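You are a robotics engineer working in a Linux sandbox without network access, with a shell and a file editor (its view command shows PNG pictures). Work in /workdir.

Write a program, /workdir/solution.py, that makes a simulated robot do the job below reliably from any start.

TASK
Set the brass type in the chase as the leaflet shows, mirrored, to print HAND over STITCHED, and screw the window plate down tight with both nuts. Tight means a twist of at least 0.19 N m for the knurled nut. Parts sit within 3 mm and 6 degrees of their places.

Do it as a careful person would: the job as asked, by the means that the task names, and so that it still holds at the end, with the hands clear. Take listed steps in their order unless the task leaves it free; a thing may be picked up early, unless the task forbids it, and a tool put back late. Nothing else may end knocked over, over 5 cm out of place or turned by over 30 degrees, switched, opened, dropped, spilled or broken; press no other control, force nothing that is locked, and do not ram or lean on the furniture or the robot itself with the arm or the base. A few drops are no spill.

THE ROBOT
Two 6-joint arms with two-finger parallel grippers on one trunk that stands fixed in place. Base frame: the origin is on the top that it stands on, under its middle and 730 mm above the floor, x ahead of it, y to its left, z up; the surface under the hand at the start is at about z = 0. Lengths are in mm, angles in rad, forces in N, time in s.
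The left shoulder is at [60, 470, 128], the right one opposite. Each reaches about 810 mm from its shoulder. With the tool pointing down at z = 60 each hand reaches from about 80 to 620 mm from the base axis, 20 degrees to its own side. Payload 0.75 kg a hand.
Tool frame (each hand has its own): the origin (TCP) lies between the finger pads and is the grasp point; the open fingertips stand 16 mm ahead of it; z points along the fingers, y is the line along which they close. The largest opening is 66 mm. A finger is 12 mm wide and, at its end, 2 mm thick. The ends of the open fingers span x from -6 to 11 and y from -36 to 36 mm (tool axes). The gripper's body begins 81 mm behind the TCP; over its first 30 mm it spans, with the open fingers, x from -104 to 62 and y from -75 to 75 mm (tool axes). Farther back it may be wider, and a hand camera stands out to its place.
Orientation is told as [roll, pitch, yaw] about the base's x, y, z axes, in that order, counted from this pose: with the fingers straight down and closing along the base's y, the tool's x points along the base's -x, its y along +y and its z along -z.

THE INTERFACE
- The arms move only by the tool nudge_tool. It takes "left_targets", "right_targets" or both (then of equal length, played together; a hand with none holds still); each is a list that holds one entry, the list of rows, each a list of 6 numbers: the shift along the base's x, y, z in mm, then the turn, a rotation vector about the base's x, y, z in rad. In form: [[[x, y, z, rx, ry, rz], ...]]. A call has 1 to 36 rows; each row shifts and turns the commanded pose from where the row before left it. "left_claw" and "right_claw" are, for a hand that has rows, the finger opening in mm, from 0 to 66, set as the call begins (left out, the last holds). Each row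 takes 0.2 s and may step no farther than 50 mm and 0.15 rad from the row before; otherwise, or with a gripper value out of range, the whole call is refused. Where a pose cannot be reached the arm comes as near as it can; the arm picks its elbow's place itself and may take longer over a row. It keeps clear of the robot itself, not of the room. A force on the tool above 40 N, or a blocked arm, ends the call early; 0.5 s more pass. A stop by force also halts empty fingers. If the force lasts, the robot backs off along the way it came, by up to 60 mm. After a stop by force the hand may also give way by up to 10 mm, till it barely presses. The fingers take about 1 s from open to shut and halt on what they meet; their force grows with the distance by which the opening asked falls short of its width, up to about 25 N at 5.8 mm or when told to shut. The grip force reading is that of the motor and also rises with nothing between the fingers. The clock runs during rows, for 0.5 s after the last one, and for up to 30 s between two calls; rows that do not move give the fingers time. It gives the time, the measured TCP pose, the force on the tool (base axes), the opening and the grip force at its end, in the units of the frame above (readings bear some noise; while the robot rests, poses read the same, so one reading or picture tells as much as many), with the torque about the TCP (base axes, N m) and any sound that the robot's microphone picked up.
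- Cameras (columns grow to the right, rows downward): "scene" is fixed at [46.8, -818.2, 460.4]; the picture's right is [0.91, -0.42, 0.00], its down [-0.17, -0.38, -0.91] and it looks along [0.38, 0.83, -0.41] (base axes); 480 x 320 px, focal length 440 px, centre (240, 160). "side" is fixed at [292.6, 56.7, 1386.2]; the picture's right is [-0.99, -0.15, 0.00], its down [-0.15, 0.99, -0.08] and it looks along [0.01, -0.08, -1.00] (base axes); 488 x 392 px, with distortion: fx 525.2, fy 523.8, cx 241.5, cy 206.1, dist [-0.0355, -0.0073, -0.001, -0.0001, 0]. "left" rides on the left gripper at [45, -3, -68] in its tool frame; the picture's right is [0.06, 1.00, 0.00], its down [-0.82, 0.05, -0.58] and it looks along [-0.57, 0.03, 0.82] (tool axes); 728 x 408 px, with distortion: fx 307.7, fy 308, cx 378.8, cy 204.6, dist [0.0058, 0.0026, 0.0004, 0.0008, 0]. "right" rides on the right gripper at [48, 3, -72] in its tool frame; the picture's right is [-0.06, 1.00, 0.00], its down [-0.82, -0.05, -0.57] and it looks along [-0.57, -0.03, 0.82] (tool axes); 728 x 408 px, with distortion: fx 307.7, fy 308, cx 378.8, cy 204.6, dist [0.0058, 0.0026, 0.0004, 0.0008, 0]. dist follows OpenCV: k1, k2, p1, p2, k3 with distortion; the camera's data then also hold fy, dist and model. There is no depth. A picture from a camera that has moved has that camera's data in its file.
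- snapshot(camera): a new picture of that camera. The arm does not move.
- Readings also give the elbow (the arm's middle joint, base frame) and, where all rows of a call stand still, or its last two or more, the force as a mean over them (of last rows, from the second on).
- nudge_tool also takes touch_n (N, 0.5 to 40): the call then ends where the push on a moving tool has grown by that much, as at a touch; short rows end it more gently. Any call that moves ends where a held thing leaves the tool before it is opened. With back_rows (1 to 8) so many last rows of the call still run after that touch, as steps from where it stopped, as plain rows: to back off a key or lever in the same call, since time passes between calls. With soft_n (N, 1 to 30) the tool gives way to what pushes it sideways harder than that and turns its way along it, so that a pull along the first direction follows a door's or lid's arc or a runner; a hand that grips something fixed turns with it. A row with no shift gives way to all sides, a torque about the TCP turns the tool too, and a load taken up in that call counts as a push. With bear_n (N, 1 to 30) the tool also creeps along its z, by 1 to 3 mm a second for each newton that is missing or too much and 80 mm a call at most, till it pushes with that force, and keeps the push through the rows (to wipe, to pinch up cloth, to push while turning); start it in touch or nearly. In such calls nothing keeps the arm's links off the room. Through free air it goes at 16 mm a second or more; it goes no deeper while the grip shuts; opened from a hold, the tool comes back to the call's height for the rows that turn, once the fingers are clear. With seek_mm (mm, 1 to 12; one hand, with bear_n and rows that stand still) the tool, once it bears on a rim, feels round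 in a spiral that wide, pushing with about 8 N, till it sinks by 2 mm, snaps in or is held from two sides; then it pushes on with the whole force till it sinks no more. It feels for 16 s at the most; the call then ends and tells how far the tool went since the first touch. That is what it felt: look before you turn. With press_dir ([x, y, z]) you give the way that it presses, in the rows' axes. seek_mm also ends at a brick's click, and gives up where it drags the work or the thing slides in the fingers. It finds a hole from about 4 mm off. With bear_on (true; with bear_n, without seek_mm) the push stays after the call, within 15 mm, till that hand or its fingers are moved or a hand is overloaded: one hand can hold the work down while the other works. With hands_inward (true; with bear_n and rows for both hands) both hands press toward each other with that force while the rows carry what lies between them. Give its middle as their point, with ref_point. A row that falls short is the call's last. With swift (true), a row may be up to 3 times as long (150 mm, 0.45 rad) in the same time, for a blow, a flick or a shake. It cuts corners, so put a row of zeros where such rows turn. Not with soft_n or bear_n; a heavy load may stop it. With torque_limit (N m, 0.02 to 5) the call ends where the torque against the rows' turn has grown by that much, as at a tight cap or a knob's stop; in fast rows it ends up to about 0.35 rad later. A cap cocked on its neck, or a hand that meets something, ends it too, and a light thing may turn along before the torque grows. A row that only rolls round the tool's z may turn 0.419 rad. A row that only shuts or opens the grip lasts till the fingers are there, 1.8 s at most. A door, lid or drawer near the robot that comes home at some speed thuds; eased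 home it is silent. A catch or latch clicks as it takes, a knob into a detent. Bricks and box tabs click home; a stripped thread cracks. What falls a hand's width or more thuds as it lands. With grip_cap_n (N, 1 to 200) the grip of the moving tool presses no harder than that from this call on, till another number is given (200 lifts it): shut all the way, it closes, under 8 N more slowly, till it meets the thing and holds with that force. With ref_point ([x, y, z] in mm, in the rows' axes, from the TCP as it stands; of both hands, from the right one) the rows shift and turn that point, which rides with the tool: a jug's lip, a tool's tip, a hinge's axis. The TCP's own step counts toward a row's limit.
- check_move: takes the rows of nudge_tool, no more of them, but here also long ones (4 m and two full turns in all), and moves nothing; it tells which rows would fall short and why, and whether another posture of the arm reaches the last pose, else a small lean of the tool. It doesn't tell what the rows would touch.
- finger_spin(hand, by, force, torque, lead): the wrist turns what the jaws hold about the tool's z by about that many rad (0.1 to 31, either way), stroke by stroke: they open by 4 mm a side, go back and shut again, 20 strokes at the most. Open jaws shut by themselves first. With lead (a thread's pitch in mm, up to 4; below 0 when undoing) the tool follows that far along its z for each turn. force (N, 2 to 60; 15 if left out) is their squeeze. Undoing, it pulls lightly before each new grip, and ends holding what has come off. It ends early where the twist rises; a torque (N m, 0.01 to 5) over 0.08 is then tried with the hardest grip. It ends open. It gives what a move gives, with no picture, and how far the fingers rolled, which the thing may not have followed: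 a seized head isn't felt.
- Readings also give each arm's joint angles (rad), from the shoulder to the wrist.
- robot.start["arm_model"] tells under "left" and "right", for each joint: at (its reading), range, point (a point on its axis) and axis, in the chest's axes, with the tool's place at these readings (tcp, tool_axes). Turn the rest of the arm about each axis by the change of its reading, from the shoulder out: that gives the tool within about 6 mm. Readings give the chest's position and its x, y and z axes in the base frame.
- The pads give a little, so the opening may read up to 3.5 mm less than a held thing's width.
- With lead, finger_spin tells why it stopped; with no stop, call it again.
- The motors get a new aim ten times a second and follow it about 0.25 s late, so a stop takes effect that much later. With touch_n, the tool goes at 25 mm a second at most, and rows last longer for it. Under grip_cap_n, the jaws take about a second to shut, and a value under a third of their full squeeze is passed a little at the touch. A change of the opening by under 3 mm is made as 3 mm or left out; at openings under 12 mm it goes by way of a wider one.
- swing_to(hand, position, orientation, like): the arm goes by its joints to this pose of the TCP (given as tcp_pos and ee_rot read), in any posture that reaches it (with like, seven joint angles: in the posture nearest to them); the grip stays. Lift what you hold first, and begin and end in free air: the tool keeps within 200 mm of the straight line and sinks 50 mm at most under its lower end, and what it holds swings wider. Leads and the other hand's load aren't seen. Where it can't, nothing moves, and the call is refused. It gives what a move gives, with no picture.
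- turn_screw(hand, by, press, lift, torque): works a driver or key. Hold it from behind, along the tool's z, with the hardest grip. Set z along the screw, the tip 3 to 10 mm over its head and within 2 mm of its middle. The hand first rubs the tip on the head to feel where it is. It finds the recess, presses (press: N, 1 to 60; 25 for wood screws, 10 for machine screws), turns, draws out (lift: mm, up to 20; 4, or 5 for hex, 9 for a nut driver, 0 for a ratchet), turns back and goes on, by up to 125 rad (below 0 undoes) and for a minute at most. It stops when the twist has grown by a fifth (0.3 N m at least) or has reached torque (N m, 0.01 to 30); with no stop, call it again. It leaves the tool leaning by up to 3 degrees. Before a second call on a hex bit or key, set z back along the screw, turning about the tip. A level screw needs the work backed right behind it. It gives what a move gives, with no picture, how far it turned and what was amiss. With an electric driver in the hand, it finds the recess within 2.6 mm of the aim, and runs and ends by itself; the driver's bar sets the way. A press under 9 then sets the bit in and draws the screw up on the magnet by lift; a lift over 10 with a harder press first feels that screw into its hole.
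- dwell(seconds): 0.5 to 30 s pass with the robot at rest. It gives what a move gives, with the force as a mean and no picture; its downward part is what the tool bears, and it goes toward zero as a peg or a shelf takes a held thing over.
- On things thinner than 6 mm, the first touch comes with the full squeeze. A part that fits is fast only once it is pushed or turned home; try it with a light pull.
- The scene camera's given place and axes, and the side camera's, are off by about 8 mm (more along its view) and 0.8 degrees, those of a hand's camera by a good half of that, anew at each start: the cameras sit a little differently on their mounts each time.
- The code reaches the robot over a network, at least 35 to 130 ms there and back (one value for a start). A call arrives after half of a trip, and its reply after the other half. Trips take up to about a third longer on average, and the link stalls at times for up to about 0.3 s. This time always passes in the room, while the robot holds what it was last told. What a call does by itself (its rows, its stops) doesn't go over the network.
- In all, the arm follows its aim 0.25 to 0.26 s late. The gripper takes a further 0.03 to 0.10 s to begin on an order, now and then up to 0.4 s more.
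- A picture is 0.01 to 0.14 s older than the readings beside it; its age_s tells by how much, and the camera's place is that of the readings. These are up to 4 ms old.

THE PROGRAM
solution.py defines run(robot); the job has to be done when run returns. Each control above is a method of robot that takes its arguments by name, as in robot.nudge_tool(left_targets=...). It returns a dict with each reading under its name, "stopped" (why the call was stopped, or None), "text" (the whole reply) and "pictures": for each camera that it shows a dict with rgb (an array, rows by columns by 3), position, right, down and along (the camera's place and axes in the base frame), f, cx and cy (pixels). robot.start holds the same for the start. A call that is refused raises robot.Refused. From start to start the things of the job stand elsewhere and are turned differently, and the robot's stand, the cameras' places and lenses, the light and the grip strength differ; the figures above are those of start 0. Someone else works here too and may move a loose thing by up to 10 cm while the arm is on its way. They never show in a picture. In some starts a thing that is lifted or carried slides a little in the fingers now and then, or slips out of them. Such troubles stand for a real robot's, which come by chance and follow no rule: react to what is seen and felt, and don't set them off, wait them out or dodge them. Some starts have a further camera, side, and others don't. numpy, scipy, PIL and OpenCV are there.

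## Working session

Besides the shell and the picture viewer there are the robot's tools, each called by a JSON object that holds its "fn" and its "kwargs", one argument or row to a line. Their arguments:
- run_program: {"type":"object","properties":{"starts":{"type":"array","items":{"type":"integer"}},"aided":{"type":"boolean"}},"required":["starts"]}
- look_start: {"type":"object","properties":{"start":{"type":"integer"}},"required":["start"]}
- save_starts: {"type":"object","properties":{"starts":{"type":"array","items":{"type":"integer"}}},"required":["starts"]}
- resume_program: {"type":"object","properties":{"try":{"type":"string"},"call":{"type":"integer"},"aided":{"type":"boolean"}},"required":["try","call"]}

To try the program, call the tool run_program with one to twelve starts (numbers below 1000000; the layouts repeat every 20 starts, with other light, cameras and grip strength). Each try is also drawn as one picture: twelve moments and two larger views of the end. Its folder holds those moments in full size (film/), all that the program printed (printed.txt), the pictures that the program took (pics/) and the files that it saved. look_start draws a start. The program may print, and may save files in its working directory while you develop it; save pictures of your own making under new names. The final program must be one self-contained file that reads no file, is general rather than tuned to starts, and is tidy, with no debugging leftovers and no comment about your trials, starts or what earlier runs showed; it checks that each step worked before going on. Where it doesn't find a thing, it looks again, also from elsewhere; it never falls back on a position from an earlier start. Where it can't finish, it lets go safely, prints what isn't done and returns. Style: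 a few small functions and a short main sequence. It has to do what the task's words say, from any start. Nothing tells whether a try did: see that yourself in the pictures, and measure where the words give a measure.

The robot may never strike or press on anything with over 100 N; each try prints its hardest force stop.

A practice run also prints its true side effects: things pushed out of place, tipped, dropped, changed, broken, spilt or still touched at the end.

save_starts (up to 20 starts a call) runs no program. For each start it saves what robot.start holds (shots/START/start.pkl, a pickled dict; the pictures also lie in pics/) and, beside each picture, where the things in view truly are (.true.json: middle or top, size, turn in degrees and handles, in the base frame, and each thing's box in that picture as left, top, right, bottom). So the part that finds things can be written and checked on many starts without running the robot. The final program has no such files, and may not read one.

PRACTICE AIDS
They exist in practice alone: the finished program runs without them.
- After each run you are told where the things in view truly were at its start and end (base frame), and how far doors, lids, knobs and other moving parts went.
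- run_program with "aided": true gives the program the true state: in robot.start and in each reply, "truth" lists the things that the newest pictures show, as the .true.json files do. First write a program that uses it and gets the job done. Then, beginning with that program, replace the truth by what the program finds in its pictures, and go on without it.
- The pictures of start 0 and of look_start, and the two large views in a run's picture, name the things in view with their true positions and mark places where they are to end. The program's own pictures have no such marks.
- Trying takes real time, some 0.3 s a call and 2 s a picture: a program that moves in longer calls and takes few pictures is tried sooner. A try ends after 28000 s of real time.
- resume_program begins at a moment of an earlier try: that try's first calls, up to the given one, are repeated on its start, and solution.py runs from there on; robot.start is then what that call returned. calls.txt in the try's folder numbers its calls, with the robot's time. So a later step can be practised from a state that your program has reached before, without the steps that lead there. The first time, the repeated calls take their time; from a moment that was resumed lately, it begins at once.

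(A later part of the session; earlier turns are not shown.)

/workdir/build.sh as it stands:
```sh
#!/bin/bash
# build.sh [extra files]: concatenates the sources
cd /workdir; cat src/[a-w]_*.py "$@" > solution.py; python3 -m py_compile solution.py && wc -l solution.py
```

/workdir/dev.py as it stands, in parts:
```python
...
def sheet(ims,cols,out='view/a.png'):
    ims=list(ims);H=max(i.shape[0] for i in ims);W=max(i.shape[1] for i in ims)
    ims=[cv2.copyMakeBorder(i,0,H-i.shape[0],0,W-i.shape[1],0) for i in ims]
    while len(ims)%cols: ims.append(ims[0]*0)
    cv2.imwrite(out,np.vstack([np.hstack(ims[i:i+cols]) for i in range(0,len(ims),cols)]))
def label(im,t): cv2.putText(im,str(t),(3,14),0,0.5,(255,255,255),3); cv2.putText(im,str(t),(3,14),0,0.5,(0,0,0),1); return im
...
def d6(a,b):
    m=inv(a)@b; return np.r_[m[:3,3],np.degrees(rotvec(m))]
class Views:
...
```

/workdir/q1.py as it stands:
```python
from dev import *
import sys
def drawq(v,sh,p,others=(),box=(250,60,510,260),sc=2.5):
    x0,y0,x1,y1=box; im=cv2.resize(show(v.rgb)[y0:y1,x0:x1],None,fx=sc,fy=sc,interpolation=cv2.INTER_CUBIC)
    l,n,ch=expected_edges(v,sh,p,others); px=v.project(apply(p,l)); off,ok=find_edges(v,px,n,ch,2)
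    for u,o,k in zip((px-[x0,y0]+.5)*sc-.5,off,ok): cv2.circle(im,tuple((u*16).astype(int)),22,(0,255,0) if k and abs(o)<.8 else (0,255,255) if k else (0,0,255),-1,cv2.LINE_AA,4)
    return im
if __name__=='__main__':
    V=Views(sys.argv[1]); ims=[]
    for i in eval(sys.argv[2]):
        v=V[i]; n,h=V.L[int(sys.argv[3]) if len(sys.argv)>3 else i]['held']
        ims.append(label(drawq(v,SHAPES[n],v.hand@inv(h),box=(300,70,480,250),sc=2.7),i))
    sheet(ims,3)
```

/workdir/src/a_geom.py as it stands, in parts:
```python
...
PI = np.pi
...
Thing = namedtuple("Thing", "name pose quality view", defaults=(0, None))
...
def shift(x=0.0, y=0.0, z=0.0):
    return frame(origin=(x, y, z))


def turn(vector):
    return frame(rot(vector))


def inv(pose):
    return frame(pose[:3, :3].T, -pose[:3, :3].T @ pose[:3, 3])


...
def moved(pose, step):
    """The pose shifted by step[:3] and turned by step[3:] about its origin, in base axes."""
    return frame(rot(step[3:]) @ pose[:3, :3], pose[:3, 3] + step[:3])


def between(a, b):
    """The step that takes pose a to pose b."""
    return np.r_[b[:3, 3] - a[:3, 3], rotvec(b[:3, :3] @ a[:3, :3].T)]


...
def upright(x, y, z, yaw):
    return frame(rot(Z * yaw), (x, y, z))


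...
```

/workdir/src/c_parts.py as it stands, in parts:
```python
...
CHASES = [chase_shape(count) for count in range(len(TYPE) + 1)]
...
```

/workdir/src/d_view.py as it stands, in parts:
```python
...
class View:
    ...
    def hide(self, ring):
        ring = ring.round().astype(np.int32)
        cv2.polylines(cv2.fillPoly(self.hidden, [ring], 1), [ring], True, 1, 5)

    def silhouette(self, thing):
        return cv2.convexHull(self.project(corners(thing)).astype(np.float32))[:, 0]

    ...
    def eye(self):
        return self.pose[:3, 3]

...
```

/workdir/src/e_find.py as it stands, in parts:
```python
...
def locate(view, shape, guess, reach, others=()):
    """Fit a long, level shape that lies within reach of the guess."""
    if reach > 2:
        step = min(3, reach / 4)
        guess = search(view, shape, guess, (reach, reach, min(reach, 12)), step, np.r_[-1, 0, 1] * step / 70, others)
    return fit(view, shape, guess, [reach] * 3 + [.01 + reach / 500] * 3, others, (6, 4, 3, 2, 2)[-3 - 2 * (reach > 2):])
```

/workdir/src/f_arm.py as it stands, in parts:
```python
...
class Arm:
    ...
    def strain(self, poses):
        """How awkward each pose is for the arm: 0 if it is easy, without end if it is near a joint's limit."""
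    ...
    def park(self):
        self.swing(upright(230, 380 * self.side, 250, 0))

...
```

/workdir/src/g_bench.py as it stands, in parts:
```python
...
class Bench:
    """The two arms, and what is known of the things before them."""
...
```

View /workdir/view/a.png

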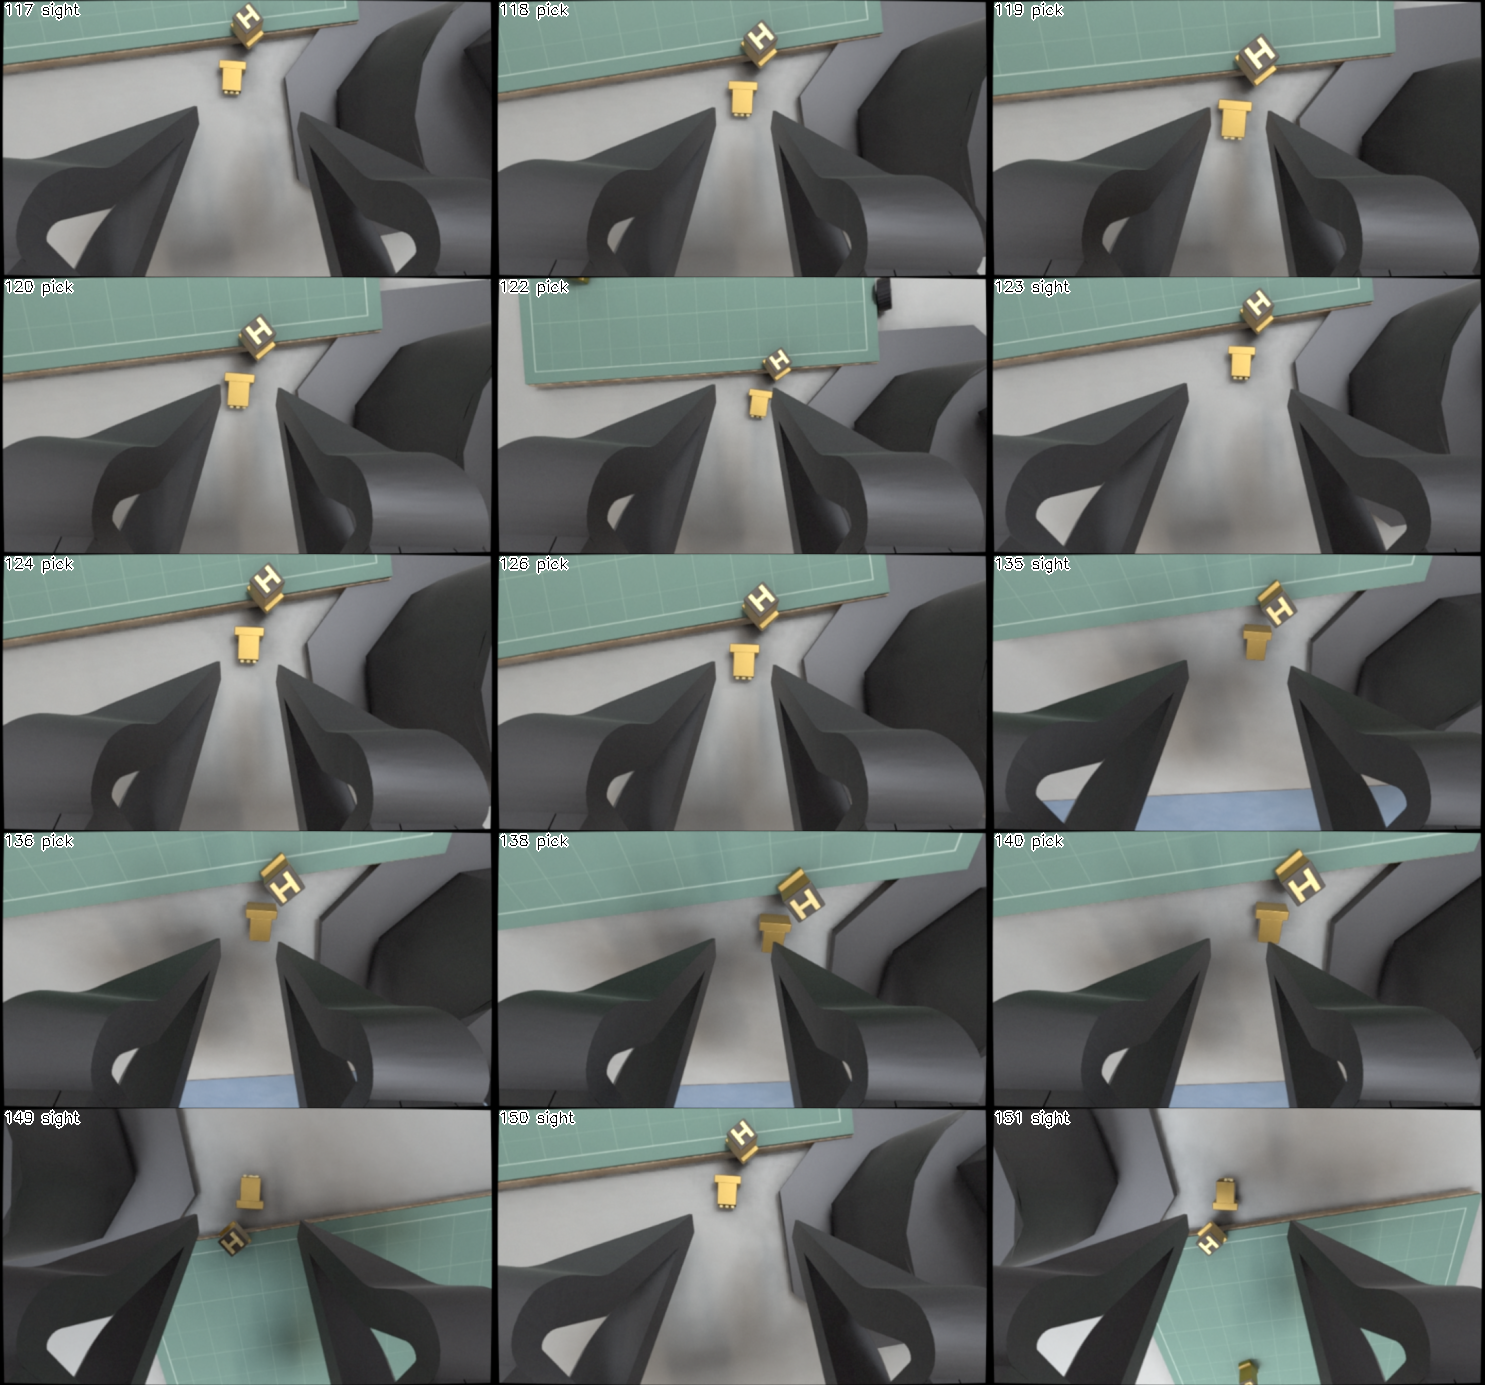

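```bash
cd /workdir && sed -n 325,365p runs/009_start2/calls.txt | cut -c1-220; python3 - <<'E'
from dev import *
V=Views('009_start2')
for i in list(range(116,147)): print(i,V.L[i]['tag'],V.L[i]['t'],d6(np.eye(4),V.L[i]['hand']))
st=pickle.load(open('shots/2/start.pkl','rb'));print(st['arm_model']['left'])
E
```

```text
325 344.4 s nudge_tool
326 344.4 s snapshot
327 345.9 s nudge_tool
328 347.5 s nudge_tool
329 348.3 s swing_to
330 349.6 s nudge_tool
331 349.7 s snapshot
332 351.2 s nudge_tool
333 352.2 s nudge_tool
334 353.0 s nudge_tool
335 353.1 s snapshot
336 354.7 s nudge_tool
337 355.5 s nudge_tool
338 356.3 s nudge_tool
339 356.4 s snapshot
340 357.2 s nudge_tool
341 358.2 s nudge_tool
342 359.3 s nudge_tool
343 359.4 s snapshot
344 360.9 s nudge_tool
345 362.5 s nudge_tool
346 364.1 s nudge_tool
347 364.1 s snapshot
348 366.8 s nudge_tool
349 367.8 s nudge_tool
350 368.6 s nudge_tool
351 368.7 s snapshot
352 369.9 s nudge_tool
353 370.8 s swing_to
354 373.2 s nudge_tool
355 373.3 s snapshot
356 376.2 s nudge_tool
357 377.0 s nudge_tool
358 377.8 s nudge_tool
359 377.9 s snapshot
360 378.9 s nudge_tool
361 379.7 s nudge_tool
362 380.7 s nudge_tool
363 380.8 s snapshot
364 381.9 s nudge_tool
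365 382.7 s nudge_tool
116 set_block 314.1 [270.02  60.41 110.19  -2.22   0.49 -91.67]
117 sight 324.5 [205.41 464.43  84.56 -20.99  27.76  77.05]
118 pick 327.6 [211.44 446.68  70.03 -23.16  26.23  75.86]
119 pick 330.9 [207.93 431.36  50.15 -21.46  26.85  78.98]
120 pick 334.2 [204.63 436.43  65.69 -22.18  27.17  78.13]
121 pick 338.4 [212.84 430.09  98.1  -26.93  28.24  80.73]
122 pick 344.4 [218.41 432.16 101.29 -29.42  26.53  79.76]
123 sight 349.6 [214.65 456.33  81.85 -23.43  25.18  75.92]
124 pick 353.0 [213.03 451.15  68.24 -23.05  25.68  75.69]
125 pick 356.3 [206.52 433.53  52.37 -25.67  28.34  76.24]
126 pick 359.3 [210.47 442.53  65.58 -26.33  26.26  74.92]
127 pick 364.1 [212.58 448.6   95.52 -27.81  28.12  73.69]
128 pick 368.6 [128.41 407.09 130.64 -25.14  43.96  61.08]
129 sight 373.2 [219.53 455.93  80.5  -21.5   26.32  76.17]
130 pick 377.8 [209.01 442.35  40.58 -21.84  27.79  75.94]
131 pick 380.7 [216.88 432.51  36.41 -21.32  26.35  76.35]
132 pick 383.5 [209.15 430.16  32.07 -20.23  27.91  75.14]
133 pick 387.2 [213.1  432.89  39.92 -24.39  23.84  74.36]
134 pick 390.5 [208.02 433.86  43.12 -23.61  26.95  75.15]
135 sight 398.9 [209.5  413.62  81.35  -0.51  -0.37  78.88]
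136 pick 403.2 [206.92 417.92  67.93   0.07   0.2   78.81]
137 pick 406.1 [213.2  411.81  76.05  -0.05  -0.31  79.01]
138 pick 410.4 [217.35 410.87  61.86  -0.35  -0.6   79.17]
139 pick 414.3 [217.71 420.93  59.78  -0.26  -0.2   78.95]
140 pick 418.0 [219.04 419.24  61.51  -1.1   -0.12  79.22]
141 sight 429.1 [ 203.77  423.19   82.8    -0.9     1.03 -101.54]
142 pick 434.0 [ 205.91  423.61   74.71   -3.83   -0.9  -101.7 ]
143 pick 437.9 [ 203.17  422.43   55.73   -4.1    -0.21 -101.87]
144 pick 442.3 [ 208.08  421.96   60.59    0.44    1.22 -102.79]
145 pick 445.9 [ 196.41  427.21   64.52    0.37    6.13 -103.88]
146 pick 451.3 [ 195.86  428.87   71.61    6.51    2.97 -104.17]
{'at': [0.90949, 0.35849, 0.0, 0.93829, 0.00052, 1.8579, 0.90757], 'range': [[-3.05433, 3.05433], [-1.81514, 1.22173], [0.0, 0.0], [0.03491, 3.10669], [-3.05433, 3.05433], [-1.8326, 2.19911], [-3.05433, 3.05433]], 'point': [[60.0, 470.0, -48.0], [60.0, 470.0, 0.0], [60.0, 470.0, 0.0], [158.9, 342.9, 260.1], [277.1, 191.0, 314.2], [336.3, 115.0, 341.3], [335.4, 116.1, 236.5]], 'axis': [[0.0, 0.0, -1.0], [0.7892, 0.6142, 0.0], [0.0, 0.0, 0.0], [0.7892, 0.6142, 0.0], [-0.5912, 0.7597, -0.2706], [0.7893, 0.614, -0.0006], [0.0084, -0.0099, 0.9999]], 'slides': [False, False, False, False, False, False, False], 'tcp': [334.7, 117.0, 141.5], 'tool_axes': [[-1.0, 0.0012, 0.0076], [0.0013, 1.0, 0.0099], [-0.0076, 0.0099, -0.9999]]}
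```

```bash
cd /workdir && cat > e3.py <<'E'


def main(robot):
    import time
    bench = Bench(robot)
    arm = bench.arms[0]
    arm.park()
    def check(goal):
        via = shift(z=150 - goal[2, 3]) @ goal
        rows = [between(arm.aim, via).tolist(), between(via, goal).tolist()]
        return robot.check_move(left_targets=[rows])
    t = time.time()
    r = check(upright(205, 425, 11, 1.37)); print({k: v for k, v in r.items()})
    r = check(upright(300, 300, 11, 1.37)); print({k: v for k, v in r.items()})
    print(time.time() - t)
    out = []
    for place in [(205, 425, 11), (230, 420, 11), (180, 390, 40), (150, 360, 40), (82, 334, 15), (128, 322, 15), (130, 300, 15), (60, 60, 15), (90, 20, 15), (120, 0, 15)]:
        for yaw in np.arange(8) * PI / 4:
            for lean in (0, 0.5, -0.5):
                goal = upright(*place, yaw) @ turn(Y * lean)
                r = check(goal)
                out.append((goal, r["text"]))
                print(place, round(np.degrees(yaw)), lean, "%.2f" % arm.strain(goal), r["text"][:260].replace("\n", " | "))
    print(time.time() - t)
    _pk.dump(out, open("checks.pkl", "wb"))
E
./build.sh log.py e3.py
```

```text
1362 solution.py
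```

{"fn": "run_program", "kwargs": {
  "starts": [2],
  "aided": true
}}

```text
start 2: the program ran to its end; ended at 26 s after 243 calls; force stops 0; side effects: none; picture: runs/010_start2/film.png
truly, at the start (base frame, mm): type chase middle [250.0, 46.0, 29.0], turned -90.0 degrees; letter a block middle [239.0, 294.0, 27.0], turned 102.0 degrees; letter c block middle [346.0, 305.0, 27.0], turned 70.0 degrees; letter d block middle [350.0, 258.0, 27.0], turned -167.0 degrees; letter d block middle [192.0, 234.0, 27.0], turned 21.0 degrees; letter e block middle [203.0, 424.0, 7.0], turned -103.0 degrees; letter h block middle [187.0, 394.0, 27.0], turned -148.0 degrees; letter h block middle [379.0, 176.0, 27.0], turned 8.0 degrees; letter i block middle [317.0, 28.0, 27.0], turned 173.0 degrees; letter n block middle [327.0, -105.0, 27.0], turned 70.0 degrees; letter s block middle [376.0, -118.0, 27.0], turned -177.0 degrees; letter t block middle [316.0, -289.0, 27.0], turned 2.0 degrees; letter t block middle [332.0, -229.0, 27.0], turned 40.0 degrees; blank spacing block middle [189.0, -162.0, 25.0], turned -80.0 degrees; blank spacing block middle [348.0, 122.0, 25.0], turned 136.0 degrees; lozenge block middle [235.0, -188.0, 27.0], turned -123.0 degrees
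truly, at the end (base frame, mm): type chase middle [250.0, 46.0, 29.0], turned -90.0 degrees; letter a block middle [239.0, 294.0, 27.0], turned 102.0 degrees; letter c block middle [346.0, 305.0, 27.0], turned 70.0 degrees; letter d block middle [350.0, 258.0, 27.0], turned -167.0 degrees; letter d block middle [192.0, 234.0, 27.0], turned 21.0 degrees; letter e block middle [203.0, 424.0, 7.0], turned -103.0 degrees; letter h block middle [187.0, 394.0, 27.0], turned -148.0 degrees; letter h block middle [379.0, 176.0, 27.0], turned 8.0 degrees; letter i block middle [317.0, 28.0, 27.0], turned 173.0 degrees; letter n block middle [327.0, -105.0, 27.0], turned 70.0 degrees; letter s block middle [376.0, -118.0, 27.0], turned -177.0 degrees; letter t block middle [316.0, -289.0, 27.0], turned 2.0 degrees; letter t block middle [332.0, -229.0, 27.0], turned 40.0 degrees; blank spacing block middle [189.0, -162.0, 25.0], turned -80.0 degrees; blank spacing block middle [348.0, 122.0, 25.0], turned 136.0 degrees; lozenge block middle [235.0, -188.0, 27.0], turned -123.0 degrees
rm reaches the last pose)
(120, 0, 15) 135 0 0.12 left hand would fall short: row 1, 2 (row 1: joint 6 at its end (1 is at the shoulder); short by 108.0 mm and 0.628 rad; another posture of the arm reaches the last pose)
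(120, 0, 15) 135 0.5 0.07 left hand would fall short: row 1, 2 (row 1: joint 6 at its end (1 is at the shoulder); short by 118.0 mm and 0.698 rad; no clear posture reaches the last pose from here; it does with the tool turned by [-0.157, 0.157, -0.122] rad about the base axes)
(120, 0, 15) 135 -0.5 0.14 left hand would fall short: row 1, 2 (row 1: joint 6 at its end (1 is at the shoulder); short by 102.0 mm and 0.593 rad; another posture of the arm reaches the last pose)
(120, 0, 15) 180 0 0.06 left hand would fall short: row 1, 2 (row 1: joint 6 at its end (1 is at the shoulder); short by 172.0 mm and 1.326 rad; no clear posture reaches the last pose from here; it does with the tool turned by [0.262, 0.0, 0.0] rad about the base axes)
(120, 0, 15) 180 0.5 0.03 left hand would fall short: row 1, 2 (row 1: joint 6 at its end (1 is at the shoulder); short by 188.0 mm and 1.449 rad; no clear posture reaches the last pose from here; it does with the tool turned by [0.0, 0.524, 0.0] rad about the base axes)
(120, 0, 15) 180 -0.5 0.09 left hand would fall short: row 1, 2 (row 1: joint 6 at its end (1 is at the shoulder); short by 155.0 mm and 1.204 rad; another posture of the arm reaches the last pose)
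(120, 0, 15) 225 0 0.02 every row is in reach
(120, 0, 15) 225 0.5 0.01 left hand would fall short: row 2 (row 2: the arm would meet the robot's body; short by 17.0 mm and 0.0 rad; no clear posture reaches the last pose from here; it does with the tool turned by [-0.192, 0.192, 0.0] rad about the base axes)
(120, 0, 15) 225 -0.5 0.05 every row is in reach
(120, 0, 15) 270 0 0.00 every row is in reach
(120, 0, 15) 270 0.5 0.05 left hand would fall short: row 1 (row 1: joint 5 at its end (1 is at the shoulder); short by 10.0 mm and 0.035 rad; another posture of the arm reaches the last pose)
(120, 0, 15) 270 -0.5 0.00 every row is in reach
(120, 0, 15) 315 0 0.01 every row is in reach
(120, 0, 15) 315 0.5 0.01 every row is in reach
(120, 0, 15) 315 -0.5 0.03 left hand would fall short: row 2 (row 2: the arm would meet the robot's body; short by 12.0 mm and 0.0 rad; no clear posture reaches the last pose from here; it does with the tool turned by [-0.157, 0.157, -0.122] rad about the base axes)
65.41995620727539
END t=2 calls 3 views 0 real 67 cpu 1
```

```bash
cd /workdir && sed -e 's/left hand would fall short: //; s/(1 is at the shoulder)//g; s/no clear posture reaches the last pose from here/NOPOSTURE/; s/another posture of the arm reaches the last pose/OTHER/; s/it does with the tool turned by/TURN/; s/rad about the base axes//; s/the arm would meet the robot.s body/BODY/g' runs/010_start2/printed.txt | cut -c1-170 | head -125
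```

```text
{'stopped': None, 'text': "row 2 (row 2: BODY; short by 81.0 mm and 0.0 rad; NOPOSTURE; TURN [0.105, 0.506, 0.0] )", 'left hand would fall short': "row 2 (row 2: BODY; sh
{'stopped': None, 'text': 'every row is in reach', 'every row is in reach': '', 'truth': [{'name': 'type chase', 'centre': [250.0, 46.0, 29.0], 'size': [235.0, 76.0, 28.0
0.39491701126098633
(205, 425, 11) 0 0 0.26 row 2 (row 2: BODY; short by 4.0 mm and 0.0 rad; NOPOSTURE; TURN [-0.192, 0.192, 0.0] )
(205, 425, 11) 0 0.5 0.00 every row is in reach
(205, 425, 11) 0 -0.5 inf row 2 (row 2: BODY; short by 55.0 mm and 0.0 rad; NOPOSTURE)
(205, 425, 11) 45 0 0.29 row 2 (row 2: BODY; short by 78.0 mm and 0.0 rad; NOPOSTURE; TURN [0.0, 0.524, 0.0] )
(205, 425, 11) 45 0.5 0.10 row 2 (row 2: BODY; short by 83.0 mm and 0.0 rad; NOPOSTURE; TURN [-0.192, 0.192, 0.0] )
(205, 425, 11) 45 -0.5 0.45 row 2 (row 2: BODY; short by 80.0 mm and 0.0 rad; NOPOSTURE)
(205, 425, 11) 90 0 0.33 row 2 (row 2: BODY; short by 82.0 mm and 0.0 rad; NOPOSTURE; TURN [0.0, 0.524, 0.0] )
(205, 425, 11) 90 0.5 0.31 row 2 (row 2: BODY; short by 80.0 mm and 0.0 rad; NOPOSTURE; TURN [0.0, 0.454, -0.244] )
(205, 425, 11) 90 -0.5 0.27 row 2 (row 2: BODY; short by 82.0 mm and 0.0 rad; NOPOSTURE; TURN [0.0, 0.454, 0.244] )
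(205, 425, 11) 135 0 0.40 row 2 (row 2: BODY; short by 48.0 mm and 0.0 rad; NOPOSTURE; TURN [0.0, 0.262, 0.0] )
(205, 425, 11) 135 0.5 inf row 2 (row 2: BODY; short by 79.0 mm and 0.0 rad; NOPOSTURE)
(205, 425, 11) 135 -0.5 inf every row is in reach
(205, 425, 11) 180 0 inf row 1, 2 (row 1: joint 6 at its end ; short by 14.0 mm and 0.401 rad; NOPOSTURE; TURN [0.262, 0.0, 0.0] )
(205, 425, 11) 180 0.5 inf row 1, 2 (row 1: joint 6 at its end ; short by 17.0 mm and 0.506 rad; NOPOSTURE)
(205, 425, 11) 180 -0.5 inf row 1, 2 (row 1: joint 6 at its end ; short by 11.0 mm and 0.332 rad; OTHER)
(205, 425, 11) 225 0 0.35 row 2 (row 2: BODY; short by 72.0 mm and 0.0 rad; NOPOSTURE; TURN [0.0, 0.524, 0.0] )
(205, 425, 11) 225 0.5 0.36 row 2 (row 2: BODY; short by 75.0 mm and 0.0 rad; NOPOSTURE)
(205, 425, 11) 225 -0.5 0.24 row 2 (row 2: BODY; short by 68.0 mm and 0.0 rad; NOPOSTURE; TURN [0.157, 0.157, -0.122] )
(205, 425, 11) 270 0 0.30 row 2 (row 2: BODY; short by 85.0 mm and 0.0 rad; NOPOSTURE)
(205, 425, 11) 270 0.5 0.14 row 2 (row 2: BODY; short by 82.0 mm and 0.0 rad; NOPOSTURE; TURN [0.0, 0.454, 0.244] )
(205, 425, 11) 270 -0.5 0.40 row 2 (row 2: BODY; short by 85.0 mm and 0.0 rad; NOPOSTURE; TURN [0.0, 0.454, -0.244] )
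(205, 425, 11) 315 0 0.27 row 2 (row 2: BODY; short by 46.0 mm and 0.0 rad; NOPOSTURE; TURN [0.0, 0.262, 0.0] )
(205, 425, 11) 315 0.5 0.00 every row is in reach
(205, 425, 11) 315 -0.5 inf row 2 (row 2: BODY; short by 70.0 mm and 0.0 rad; NOPOSTURE)
(230, 420, 11) 0 0 0.19 every row is in reach
(230, 420, 11) 0 0.5 0.00 every row is in reach
(230, 420, 11) 0 -0.5 inf row 2 (row 2: BODY; short by 39.0 mm and 0.0 rad; NOPOSTURE; TURN [0.0, 0.524, 0.0] )
(230, 420, 11) 45 0 0.21 row 2 (row 2: BODY; short by 27.0 mm and 0.0 rad; NOPOSTURE; TURN [-0.192, 0.192, 0.0] )
(230, 420, 11) 45 0.5 0.01 every row is in reach
(230, 420, 11) 45 -0.5 0.38 row 2 (row 2: BODY; short by 55.0 mm and 0.0 rad; NOPOSTURE; TURN [-0.367, 0.367, 0.0] )
(230, 420, 11) 90 0 0.25 every row is in reach
(230, 420, 11) 90 0.5 0.23 row 2 (row 2: BODY; short by 18.0 mm and 0.0 rad; NOPOSTURE; TURN [0.0, 0.227, -0.122] )
(230, 420, 11) 90 -0.5 0.19 every row is in reach
(230, 420, 11) 135 0 0.32 every row is in reach
(230, 420, 11) 135 0.5 inf row 2 (row 2: BODY; short by 52.0 mm and 0.0 rad; NOPOSTURE; TURN [0.035, 0.489, -0.175] )
(230, 420, 11) 135 -0.5 inf every row is in reach
(230, 420, 11) 180 0 inf row 1, 2 (row 1: joint 6 at its end ; short by 13.0 mm and 0.384 rad; OTHER)
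(230, 420, 11) 180 0.5 inf row 1, 2 (row 1: joint 6 at its end ; short by 15.0 mm and 0.454 rad; NOPOSTURE; TURN [0.0, 0.524, 0.0] )
(230, 420, 11) 180 -0.5 inf row 1, 2 (row 1: joint 6 at its end ; short by 11.0 mm and 0.332 rad; OTHER)
(230, 420, 11) 225 0 0.27 row 2 (row 2: BODY; short by 25.0 mm and 0.0 rad; NOPOSTURE; TURN [0.192, 0.192, 0.0] )
(230, 420, 11) 225 0.5 0.30 row 2 (row 2: BODY; short by 55.0 mm and 0.0 rad; NOPOSTURE; TURN [0.332, 0.332, 0.244] )
(230, 420, 11) 225 -0.5 0.15 every row is in reach
(230, 420, 11) 270 0 0.22 every row is in reach
(230, 420, 11) 270 0.5 0.06 every row is in reach
(230, 420, 11) 270 -0.5 0.33 row 2 (row 2: BODY; short by 18.0 mm and 0.0 rad; NOPOSTURE; TURN [0.0, 0.227, -0.122] )
(230, 420, 11) 315 0 0.19 every row is in reach
(230, 420, 11) 315 0.5 0.00 every row is in reach
(230, 420, 11) 315 -0.5 inf row 2 (row 2: BODY; short by 51.0 mm and 0.0 rad; NOPOSTURE; TURN [-0.332, 0.332, -0.244] )
(180, 390, 40) 0 0 0.24 row 2 (row 2: BODY; short by 43.0 mm and 0.0 rad; NOPOSTURE; TURN [0.0, 0.262, 0.0] )
(180, 390, 40) 0 0.5 0.01 row 2 (row 2: BODY; short by 56.0 mm and 0.0 rad; NOPOSTURE; TURN [0.227, 0.0, -0.122] )
(180, 390, 40) 0 -0.5 inf row 2 (row 2: BODY; short by 47.0 mm and 0.0 rad; NOPOSTURE)
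(180, 390, 40) 45 0 0.27 row 2 (row 2: BODY; short by 62.0 mm and 0.0 rad; NOPOSTURE)
(180, 390, 40) 45 0.5 0.15 row 2 (row 2: BODY; short by 62.0 mm and 0.0 rad; NOPOSTURE)
(180, 390, 40) 45 -0.5 0.35 row 2 (row 2: BODY; short by 66.0 mm and 0.0 rad; NOPOSTURE)
(180, 390, 40) 90 0 0.32 row 2 (row 2: BODY; short by 61.0 mm and 0.0 rad; NOPOSTURE)
(180, 390, 40) 90 0.5 0.37 row 2 (row 2: BODY; short by 55.0 mm and 0.0 rad; NOPOSTURE)
(180, 390, 40) 90 -0.5 0.21 row 2 (row 2: BODY; short by 62.0 mm and 0.0 rad; NOPOSTURE)
(180, 390, 40) 135 0 inf every row is in reach
(180, 390, 40) 135 0.5 inf row 2 (row 2: BODY; short by 90.0 mm and 0.0 rad; NOPOSTURE; TURN [0.367, 0.367, 0.0] )
(180, 390, 40) 135 -0.5 inf every row is in reach
(180, 390, 40) 180 0 0.36 row 1, 2 (row 1: joint 6 at its end ; short by 22.0 mm and 0.628 rad; NOPOSTURE; TURN [0.0, 0.524, 0.0] )
(180, 390, 40) 180 0.5 inf row 1, 2 (row 1: joint 6 at its end ; short by 29.0 mm and 0.768 rad; NOPOSTURE)
(180, 390, 40) 180 -0.5 inf row 1, 2 (row 1: joint 6 at its end ; short by 18.0 mm and 0.506 rad; OTHER)
(180, 390, 40) 225 0 0.29 row 2 (row 2: BODY; short by 61.0 mm and 0.0 rad; NOPOSTURE)
(180, 390, 40) 225 0.5 0.25 row 2 (row 2: BODY; short by 59.0 mm and 0.0 rad; NOPOSTURE)
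(180, 390, 40) 225 -0.5 0.27 row 2 (row 2: BODY; short by 62.0 mm and 0.0 rad; NOPOSTURE)
(180, 390, 40) 270 0 0.25 row 2 (row 2: BODY; short by 61.0 mm and 0.0 rad; NOPOSTURE)
(180, 390, 40) 270 0.5 0.07 row 2 (row 2: BODY; short by 61.0 mm and 0.0 rad; NOPOSTURE)
(180, 390, 40) 270 -0.5 0.43 row 2 (row 2: BODY; short by 62.0 mm and 0.0 rad; NOPOSTURE)
(180, 390, 40) 315 0 0.23 every row is in reach
(180, 390, 40) 315 0.5 0.00 every row is in reach
(180, 390, 40) 315 -0.5 inf row 2 (row 2: BODY; short by 36.0 mm and 0.0 rad; NOPOSTURE; TURN [0.367, 0.367, 0.0] )
(150, 360, 40) 0 0 0.25 row 2 (row 2: BODY; short by 64.0 mm and 0.0 rad; NOPOSTURE)
(150, 360, 40) 0 0.5 0.06 row 2 (row 2: BODY; short by 63.0 mm and 0.0 rad; NOPOSTURE)
(150, 360, 40) 0 -0.5 0.45 row 2 (row 2: BODY; short by 61.0 mm and 0.0 rad; NOPOSTURE)
(150, 360, 40) 45 0 0.29 row 2 (row 2: BODY; short by 62.0 mm and 0.0 rad; NOPOSTURE)
(150, 360, 40) 45 0.5 0.23 row 2 (row 2: BODY; short by 62.0 mm and 0.0 rad; NOPOSTURE)
(150, 360, 40) 45 -0.5 0.29 row 2 (row 2: BODY; short by 66.0 mm and 0.0 rad; NOPOSTURE)
(150, 360, 40) 90 0 0.36 row 2 (row 2: BODY; short by 28.0 mm and 0.0 rad; NOPOSTURE; TURN [0.262, 0.0, 0.0] )
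(150, 360, 40) 90 0.5 inf row 2 (row 2: BODY; short by 41.0 mm and 0.0 rad; NOPOSTURE)
(150, 360, 40) 90 -0.5 inf every row is in reach
(150, 360, 40) 135 0 inf row 1, 2 (row 1: joint 6 at its end ; short by 8.0 mm and 0.14 rad; OTHER)
(150, 360, 40) 135 0.5 inf row 1, 2 (row 1: joint 6 at its end ; short by 7.0 mm and 0.122 rad; NOPOSTURE; TURN [0.367, 0.367, 0.0] )
(150, 360, 40) 135 -0.5 inf row 1, 2 (row 1: joint 6 at its end ; short by 8.0 mm and 0.14 rad; NOPOSTURE; TURN [0.157, -0.157, -0.122] )
(150, 360, 40) 180 0 0.34 row 1, 2 (row 1: joint 6 at its end ; short by 35.0 mm and 0.82 rad; NOPOSTURE)
(150, 360, 40) 180 0.5 0.40 row 1, 2 (row 1: joint 6 at its end ; short by 43.0 mm and 0.995 rad; NOPOSTURE)
(150, 360, 40) 180 -0.5 0.20 row 1, 2 (row 1: joint 6 at its end ; short by 28.0 mm and 0.663 rad; NOPOSTURE)
(150, 360, 40) 225 0 0.28 row 2 (row 2: BODY; short by 61.0 mm and 0.0 rad; NOPOSTURE)
(150, 360, 40) 225 0.5 0.18 row 2 (row 2: BODY; short by 59.0 mm and 0.0 rad; NOPOSTURE)
(150, 360, 40) 225 -0.5 0.33 row 2 (row 2: BODY; short by 62.0 mm and 0.0 rad; NOPOSTURE)
(150, 360, 40) 270 0 0.25 row 2 (row 2: BODY; short by 34.0 mm and 0.0 rad; NOPOSTURE; TURN [0.192, 0.192, 0.0] )
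(150, 360, 40) 270 0.5 0.03 row 2 (row 2: BODY; short by 55.0 mm and 0.0 rad; NOPOSTURE; TURN [0.0, 0.227, 0.122] )
(150, 360, 40) 270 -0.5 inf row 2 (row 2: BODY; short by 46.0 mm and 0.0 rad; NOPOSTURE)
(150, 360, 40) 315 0 0.24 every row is in reach
(150, 360, 40) 315 0.5 0.00 every row is in reach
(150, 360, 40) 315 -0.5 inf row 2 (row 2: BODY; short by 38.0 mm and 0.0 rad; NOPOSTURE; TURN [0.035, 0.489, -0.175] )
(82, 334, 15) 0 0 0.34 row 2 (row 2: BODY; short by 93.0 mm and 0.0 rad; NOPOSTURE)
(82, 334, 15) 0 0.5 0.21 row 2 (row 2: BODY; short by 89.0 mm and 0.0 rad; NOPOSTURE)
(82, 334, 15) 0 -0.5 0.40 row 2 (row 2: BODY; short by 87.0 mm and 0.0 rad; NOPOSTURE)
(82, 334, 15) 45 0 0.39 row 2 (row 2: BODY; short by 87.0 mm and 0.0 rad; NOPOSTURE)
(82, 334, 15) 45 0.5 inf row 2 (row 2: BODY; short by 87.0 mm and 0.0 rad; NOPOSTURE)
(82, 334, 15) 45 -0.5 0.26 row 2 (row 2: BODY; short by 94.0 mm and 0.0 rad; NOPOSTURE; TURN [0.332, 0.332, 0.244] )
(82, 334, 15) 90 0 inf row 2 (row 2: BODY; short by 34.0 mm and 0.0 rad; NOPOSTURE; TURN [0.192, 0.192, 0.0] )
(82, 334, 15) 90 0.5 inf row 2 (row 2: BODY; short by 121.0 mm and 0.0 rad; NOPOSTURE)
(82, 334, 15) 90 -0.5 inf every row is in reach
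(82, 334, 15) 135 0 0.42 row 1, 2 (row 1: joint 6 at its end ; short by 38.0 mm and 0.471 rad; NOPOSTURE; TURN [0.367, 0.367, 0.0] )
(82, 334, 15) 135 0.5 inf row 1, 2 (row 1: joint 6 at its end ; short by 43.0 mm and 0.559 rad; NOPOSTURE)
(82, 334, 15) 135 -0.5 inf row 1, 2 (row 1: joint 6 at its end ; short by 32.0 mm and 0.401 rad; OTHER)
(82, 334, 15) 180 0 0.36 row 1, 2 (row 1: joint 6 at its end ; short by 65.0 mm and 1.082 rad; NOPOSTURE)
(82, 334, 15) 180 0.5 0.29 row 1, 2 (row 1: joint 6 at its end ; short by 77.0 mm and 1.309 rad; NOPOSTURE)
(82, 334, 15) 180 -0.5 0.34 row 1, 2 (row 1: joint 6 at its end ; short by 53.0 mm and 0.89 rad; NOPOSTURE; TURN [0.454, 0.0, -0.244] )
(82, 334, 15) 225 0 0.32 row 2 (row 2: BODY; short by 90.0 mm and 0.0 rad; NOPOSTURE)
(82, 334, 15) 225 0.5 0.11 row 2 (row 2: BODY; short by 90.0 mm and 0.0 rad; NOPOSTURE)
(82, 334, 15) 225 -0.5 inf row 2 (row 2: BODY; short by 92.0 mm and 0.0 rad; NOPOSTURE)
(82, 334, 15) 270 0 0.30 row 2 (row 2: BODY; short by 27.0 mm and 0.0 rad; NOPOSTURE; TURN [0.192, 0.192, 0.0] )
(82, 334, 15) 270 0.5 0.02 every row is in reach
(82, 334, 15) 270 -0.5 inf row 2 (row 2: BODY; short by 63.0 mm and 0.0 rad; NOPOSTURE)
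(82, 334, 15) 315 0 0.31 row 2 (row 2: BODY; short by 67.0 mm and 0.0 rad; NOPOSTURE; TURN [0.367, 0.367, 0.0] )
(82, 334, 15) 315 0.5 0.06 row 2 (row 2: BODY; short by 71.0 mm and 0.0 rad; NOPOSTURE; TURN [0.192, 0.192, 0.0] )
(82, 334, 15) 315 -0.5 inf row 2 (row 2: BODY; short by 92.0 mm and 0.0 rad; NOPOSTURE)
(128, 322, 15) 0 0 0.25 row 2 (row 2: BODY; short by 41.0 mm and 0.0 rad; NOPOSTURE; TURN [0.192, 0.192, 0.0] )
(128, 322, 15) 0 0.5 0.07 row 2 (row 2: BODY; short by 18.0 mm and 0.0 rad; NOPOSTURE; TURN [0.0, 0.262, 0.0] )
```

```bash
cd /workdir
cat > q2.py <<'E'
from q1 import *
V=Views('009_start1'); ims=[]
for i in [470,465,454,457,464,397,147,233]:
    v=V[i]; l=V.L[i]; t=time.time()
    if l['held']: v.hide(v.silhouette(Thing(l['held'][0],v.hand@inv(l['held'][1]))))
    p,q,n=locate(v,CHASES[l['count']],l['chase'],33); print(i,q,n,d6(l['chase'],p),time.time()-t)
    ims.append(label(drawq(v,CHASES[l['count']],p,box=(64,0,664,300),sc=1.3),'%d %.2f %d'%(i,q,n)))
sheet(ims,2)
E
python3 q2.py
```

```text
470 0.48595848595848595 398 [-1.73  0.14 -0.4  -0.33  0.63 -0.32] 0.5688526630401611
465 0.6113172541743971 659 [-10.89  -1.73  -2.1   -0.91   1.91  -0.78] 0.5195517539978027
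454 0.6644951140065146 408 [10.9   4.39  0.09  0.2  -2.41  1.29] 0.40526700019836426
457 0.6226950354609929 439 [ 0.   -0.8  -0.24 -0.46  0.06 -0.03] 0.42018604278564453
464 0.6484674329501916 677 [-0.65  0.19 -0.04 -0.02  0.42  0.07] 0.49103784561157227
397 0.1985185185185185 134 [19.32  0.61 -9.18 -3.04  0.26  1.41] 0.4195859432220459
147 0.205607476635514 88 [ -2.32 -12.66  -7.25   1.45  -2.33  -1.12] 0.34250450134277344
233 0.31666666666666665 190 [20.18 -4.49 10.63  0.16 -0.32 -1.96] 0.37044310569763184
```

View /workdir/view/a.png

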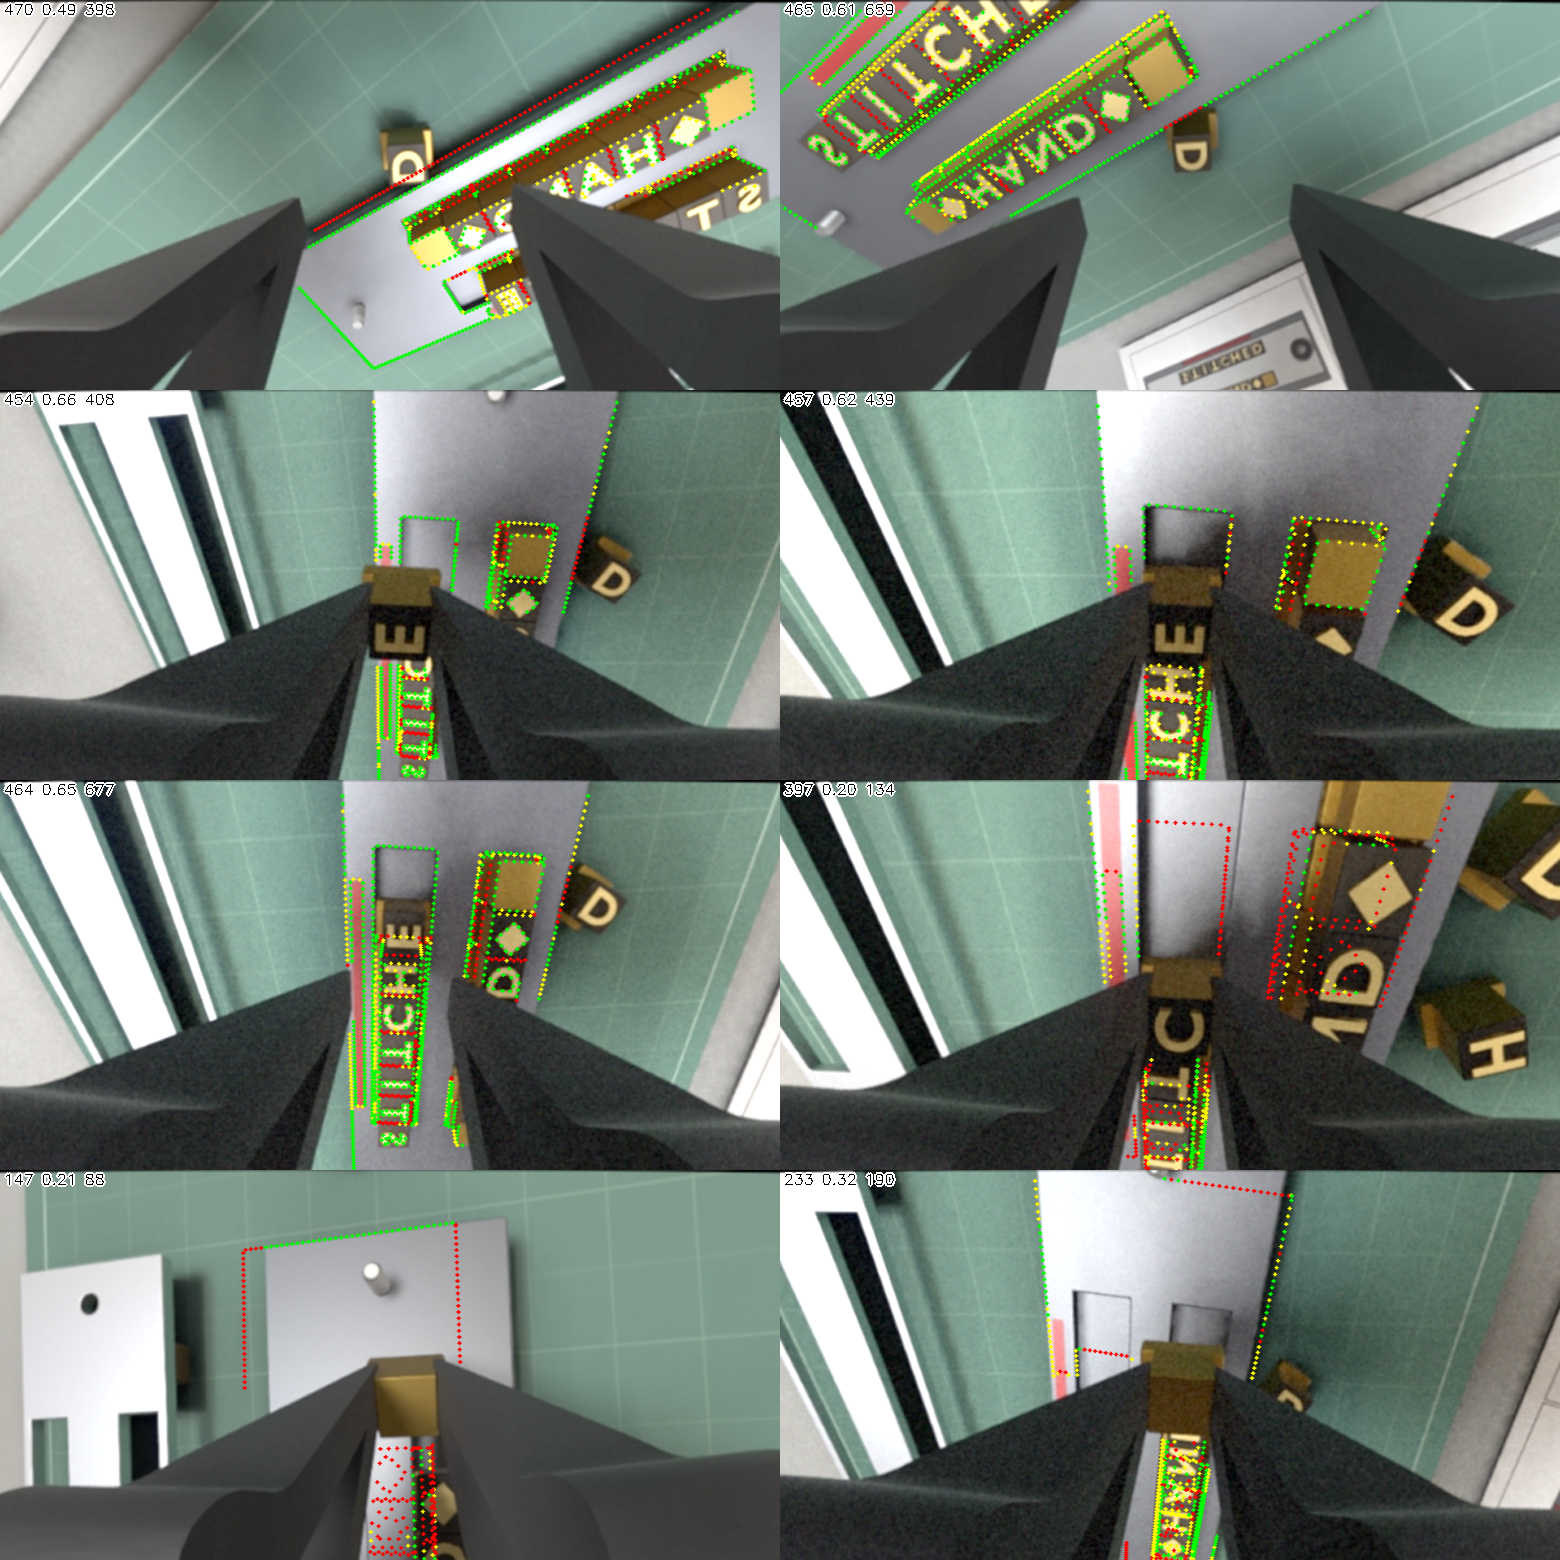

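```bash
cd /workdir && cat > q3.py <<'E'
# benchmark set for the wide chase search: (view, count, true pose)
from q1 import *
B=[]
for run in ['009_start1','009_start2']:
    V=Views(run)
    for i in range(20,len(V)-1):
        l=V.L[i]; n=V.L[i+1]
        if l['tag']=='set_block' and l['hand'][2,3]>75 and not np.allclose(l['chase'],n['chase']):
            B.append((run,i,l['count'],n['chase']))
print(len(B)); pickle.dump(B[::2],open('chase_bench.pkl','wb'))
E
python3 q3.py
cat > q4.py <<'E'
from q1 import *
import sys,multiprocessing as mp
cv2.setNumThreads(1)
B=pickle.load(open('chase_bench.pkl','rb')); VV={r:Views(r) for r in {b[0] for b in B}}
def one(k):
    run,i,count,T=B[k]; v=VV[run][i]; l=VV[run].L[i]; rng=np.random.default_rng(k); out=[]
    if l['held']: v.hide(v.silhouette(Thing(l['held'][0],v.hand@inv(l['held'][1]))))
    for _ in range(2):
        g=moved(T,rng.uniform(-1,1,6)*[22,22,8,.04,.04,.05]); t=time.process_time()
        p,q,n=locate(v,CHASES[count],g,33); e=d6(T,p)
        out.append((abs(e[:3]).max()<3,q,n,time.process_time()-t,i,count))
    return out
with mp.Pool(2) as P: R=np.array(sum(P.map(one,range(len(B))),[]))
ok=R[:,0]>0
print('ok %d/%d'%(ok.sum(),len(R)),'share ok',np.percentile(R[ok,1],[0,10,50]),'bad',np.sort(R[~ok,1]),'cpu',R[:,3].mean()); print(R[~ok,4].astype(int))
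E
OMP_NUM_THREADS=1 python3 q4.py
```

```text
84
ok 79/84 share ok [0.59 0.63 0.71] bad [0.47 0.5  0.51 0.52 0.54] cpu 0.3759131377380953
[ 40  78 274 331  75]
```

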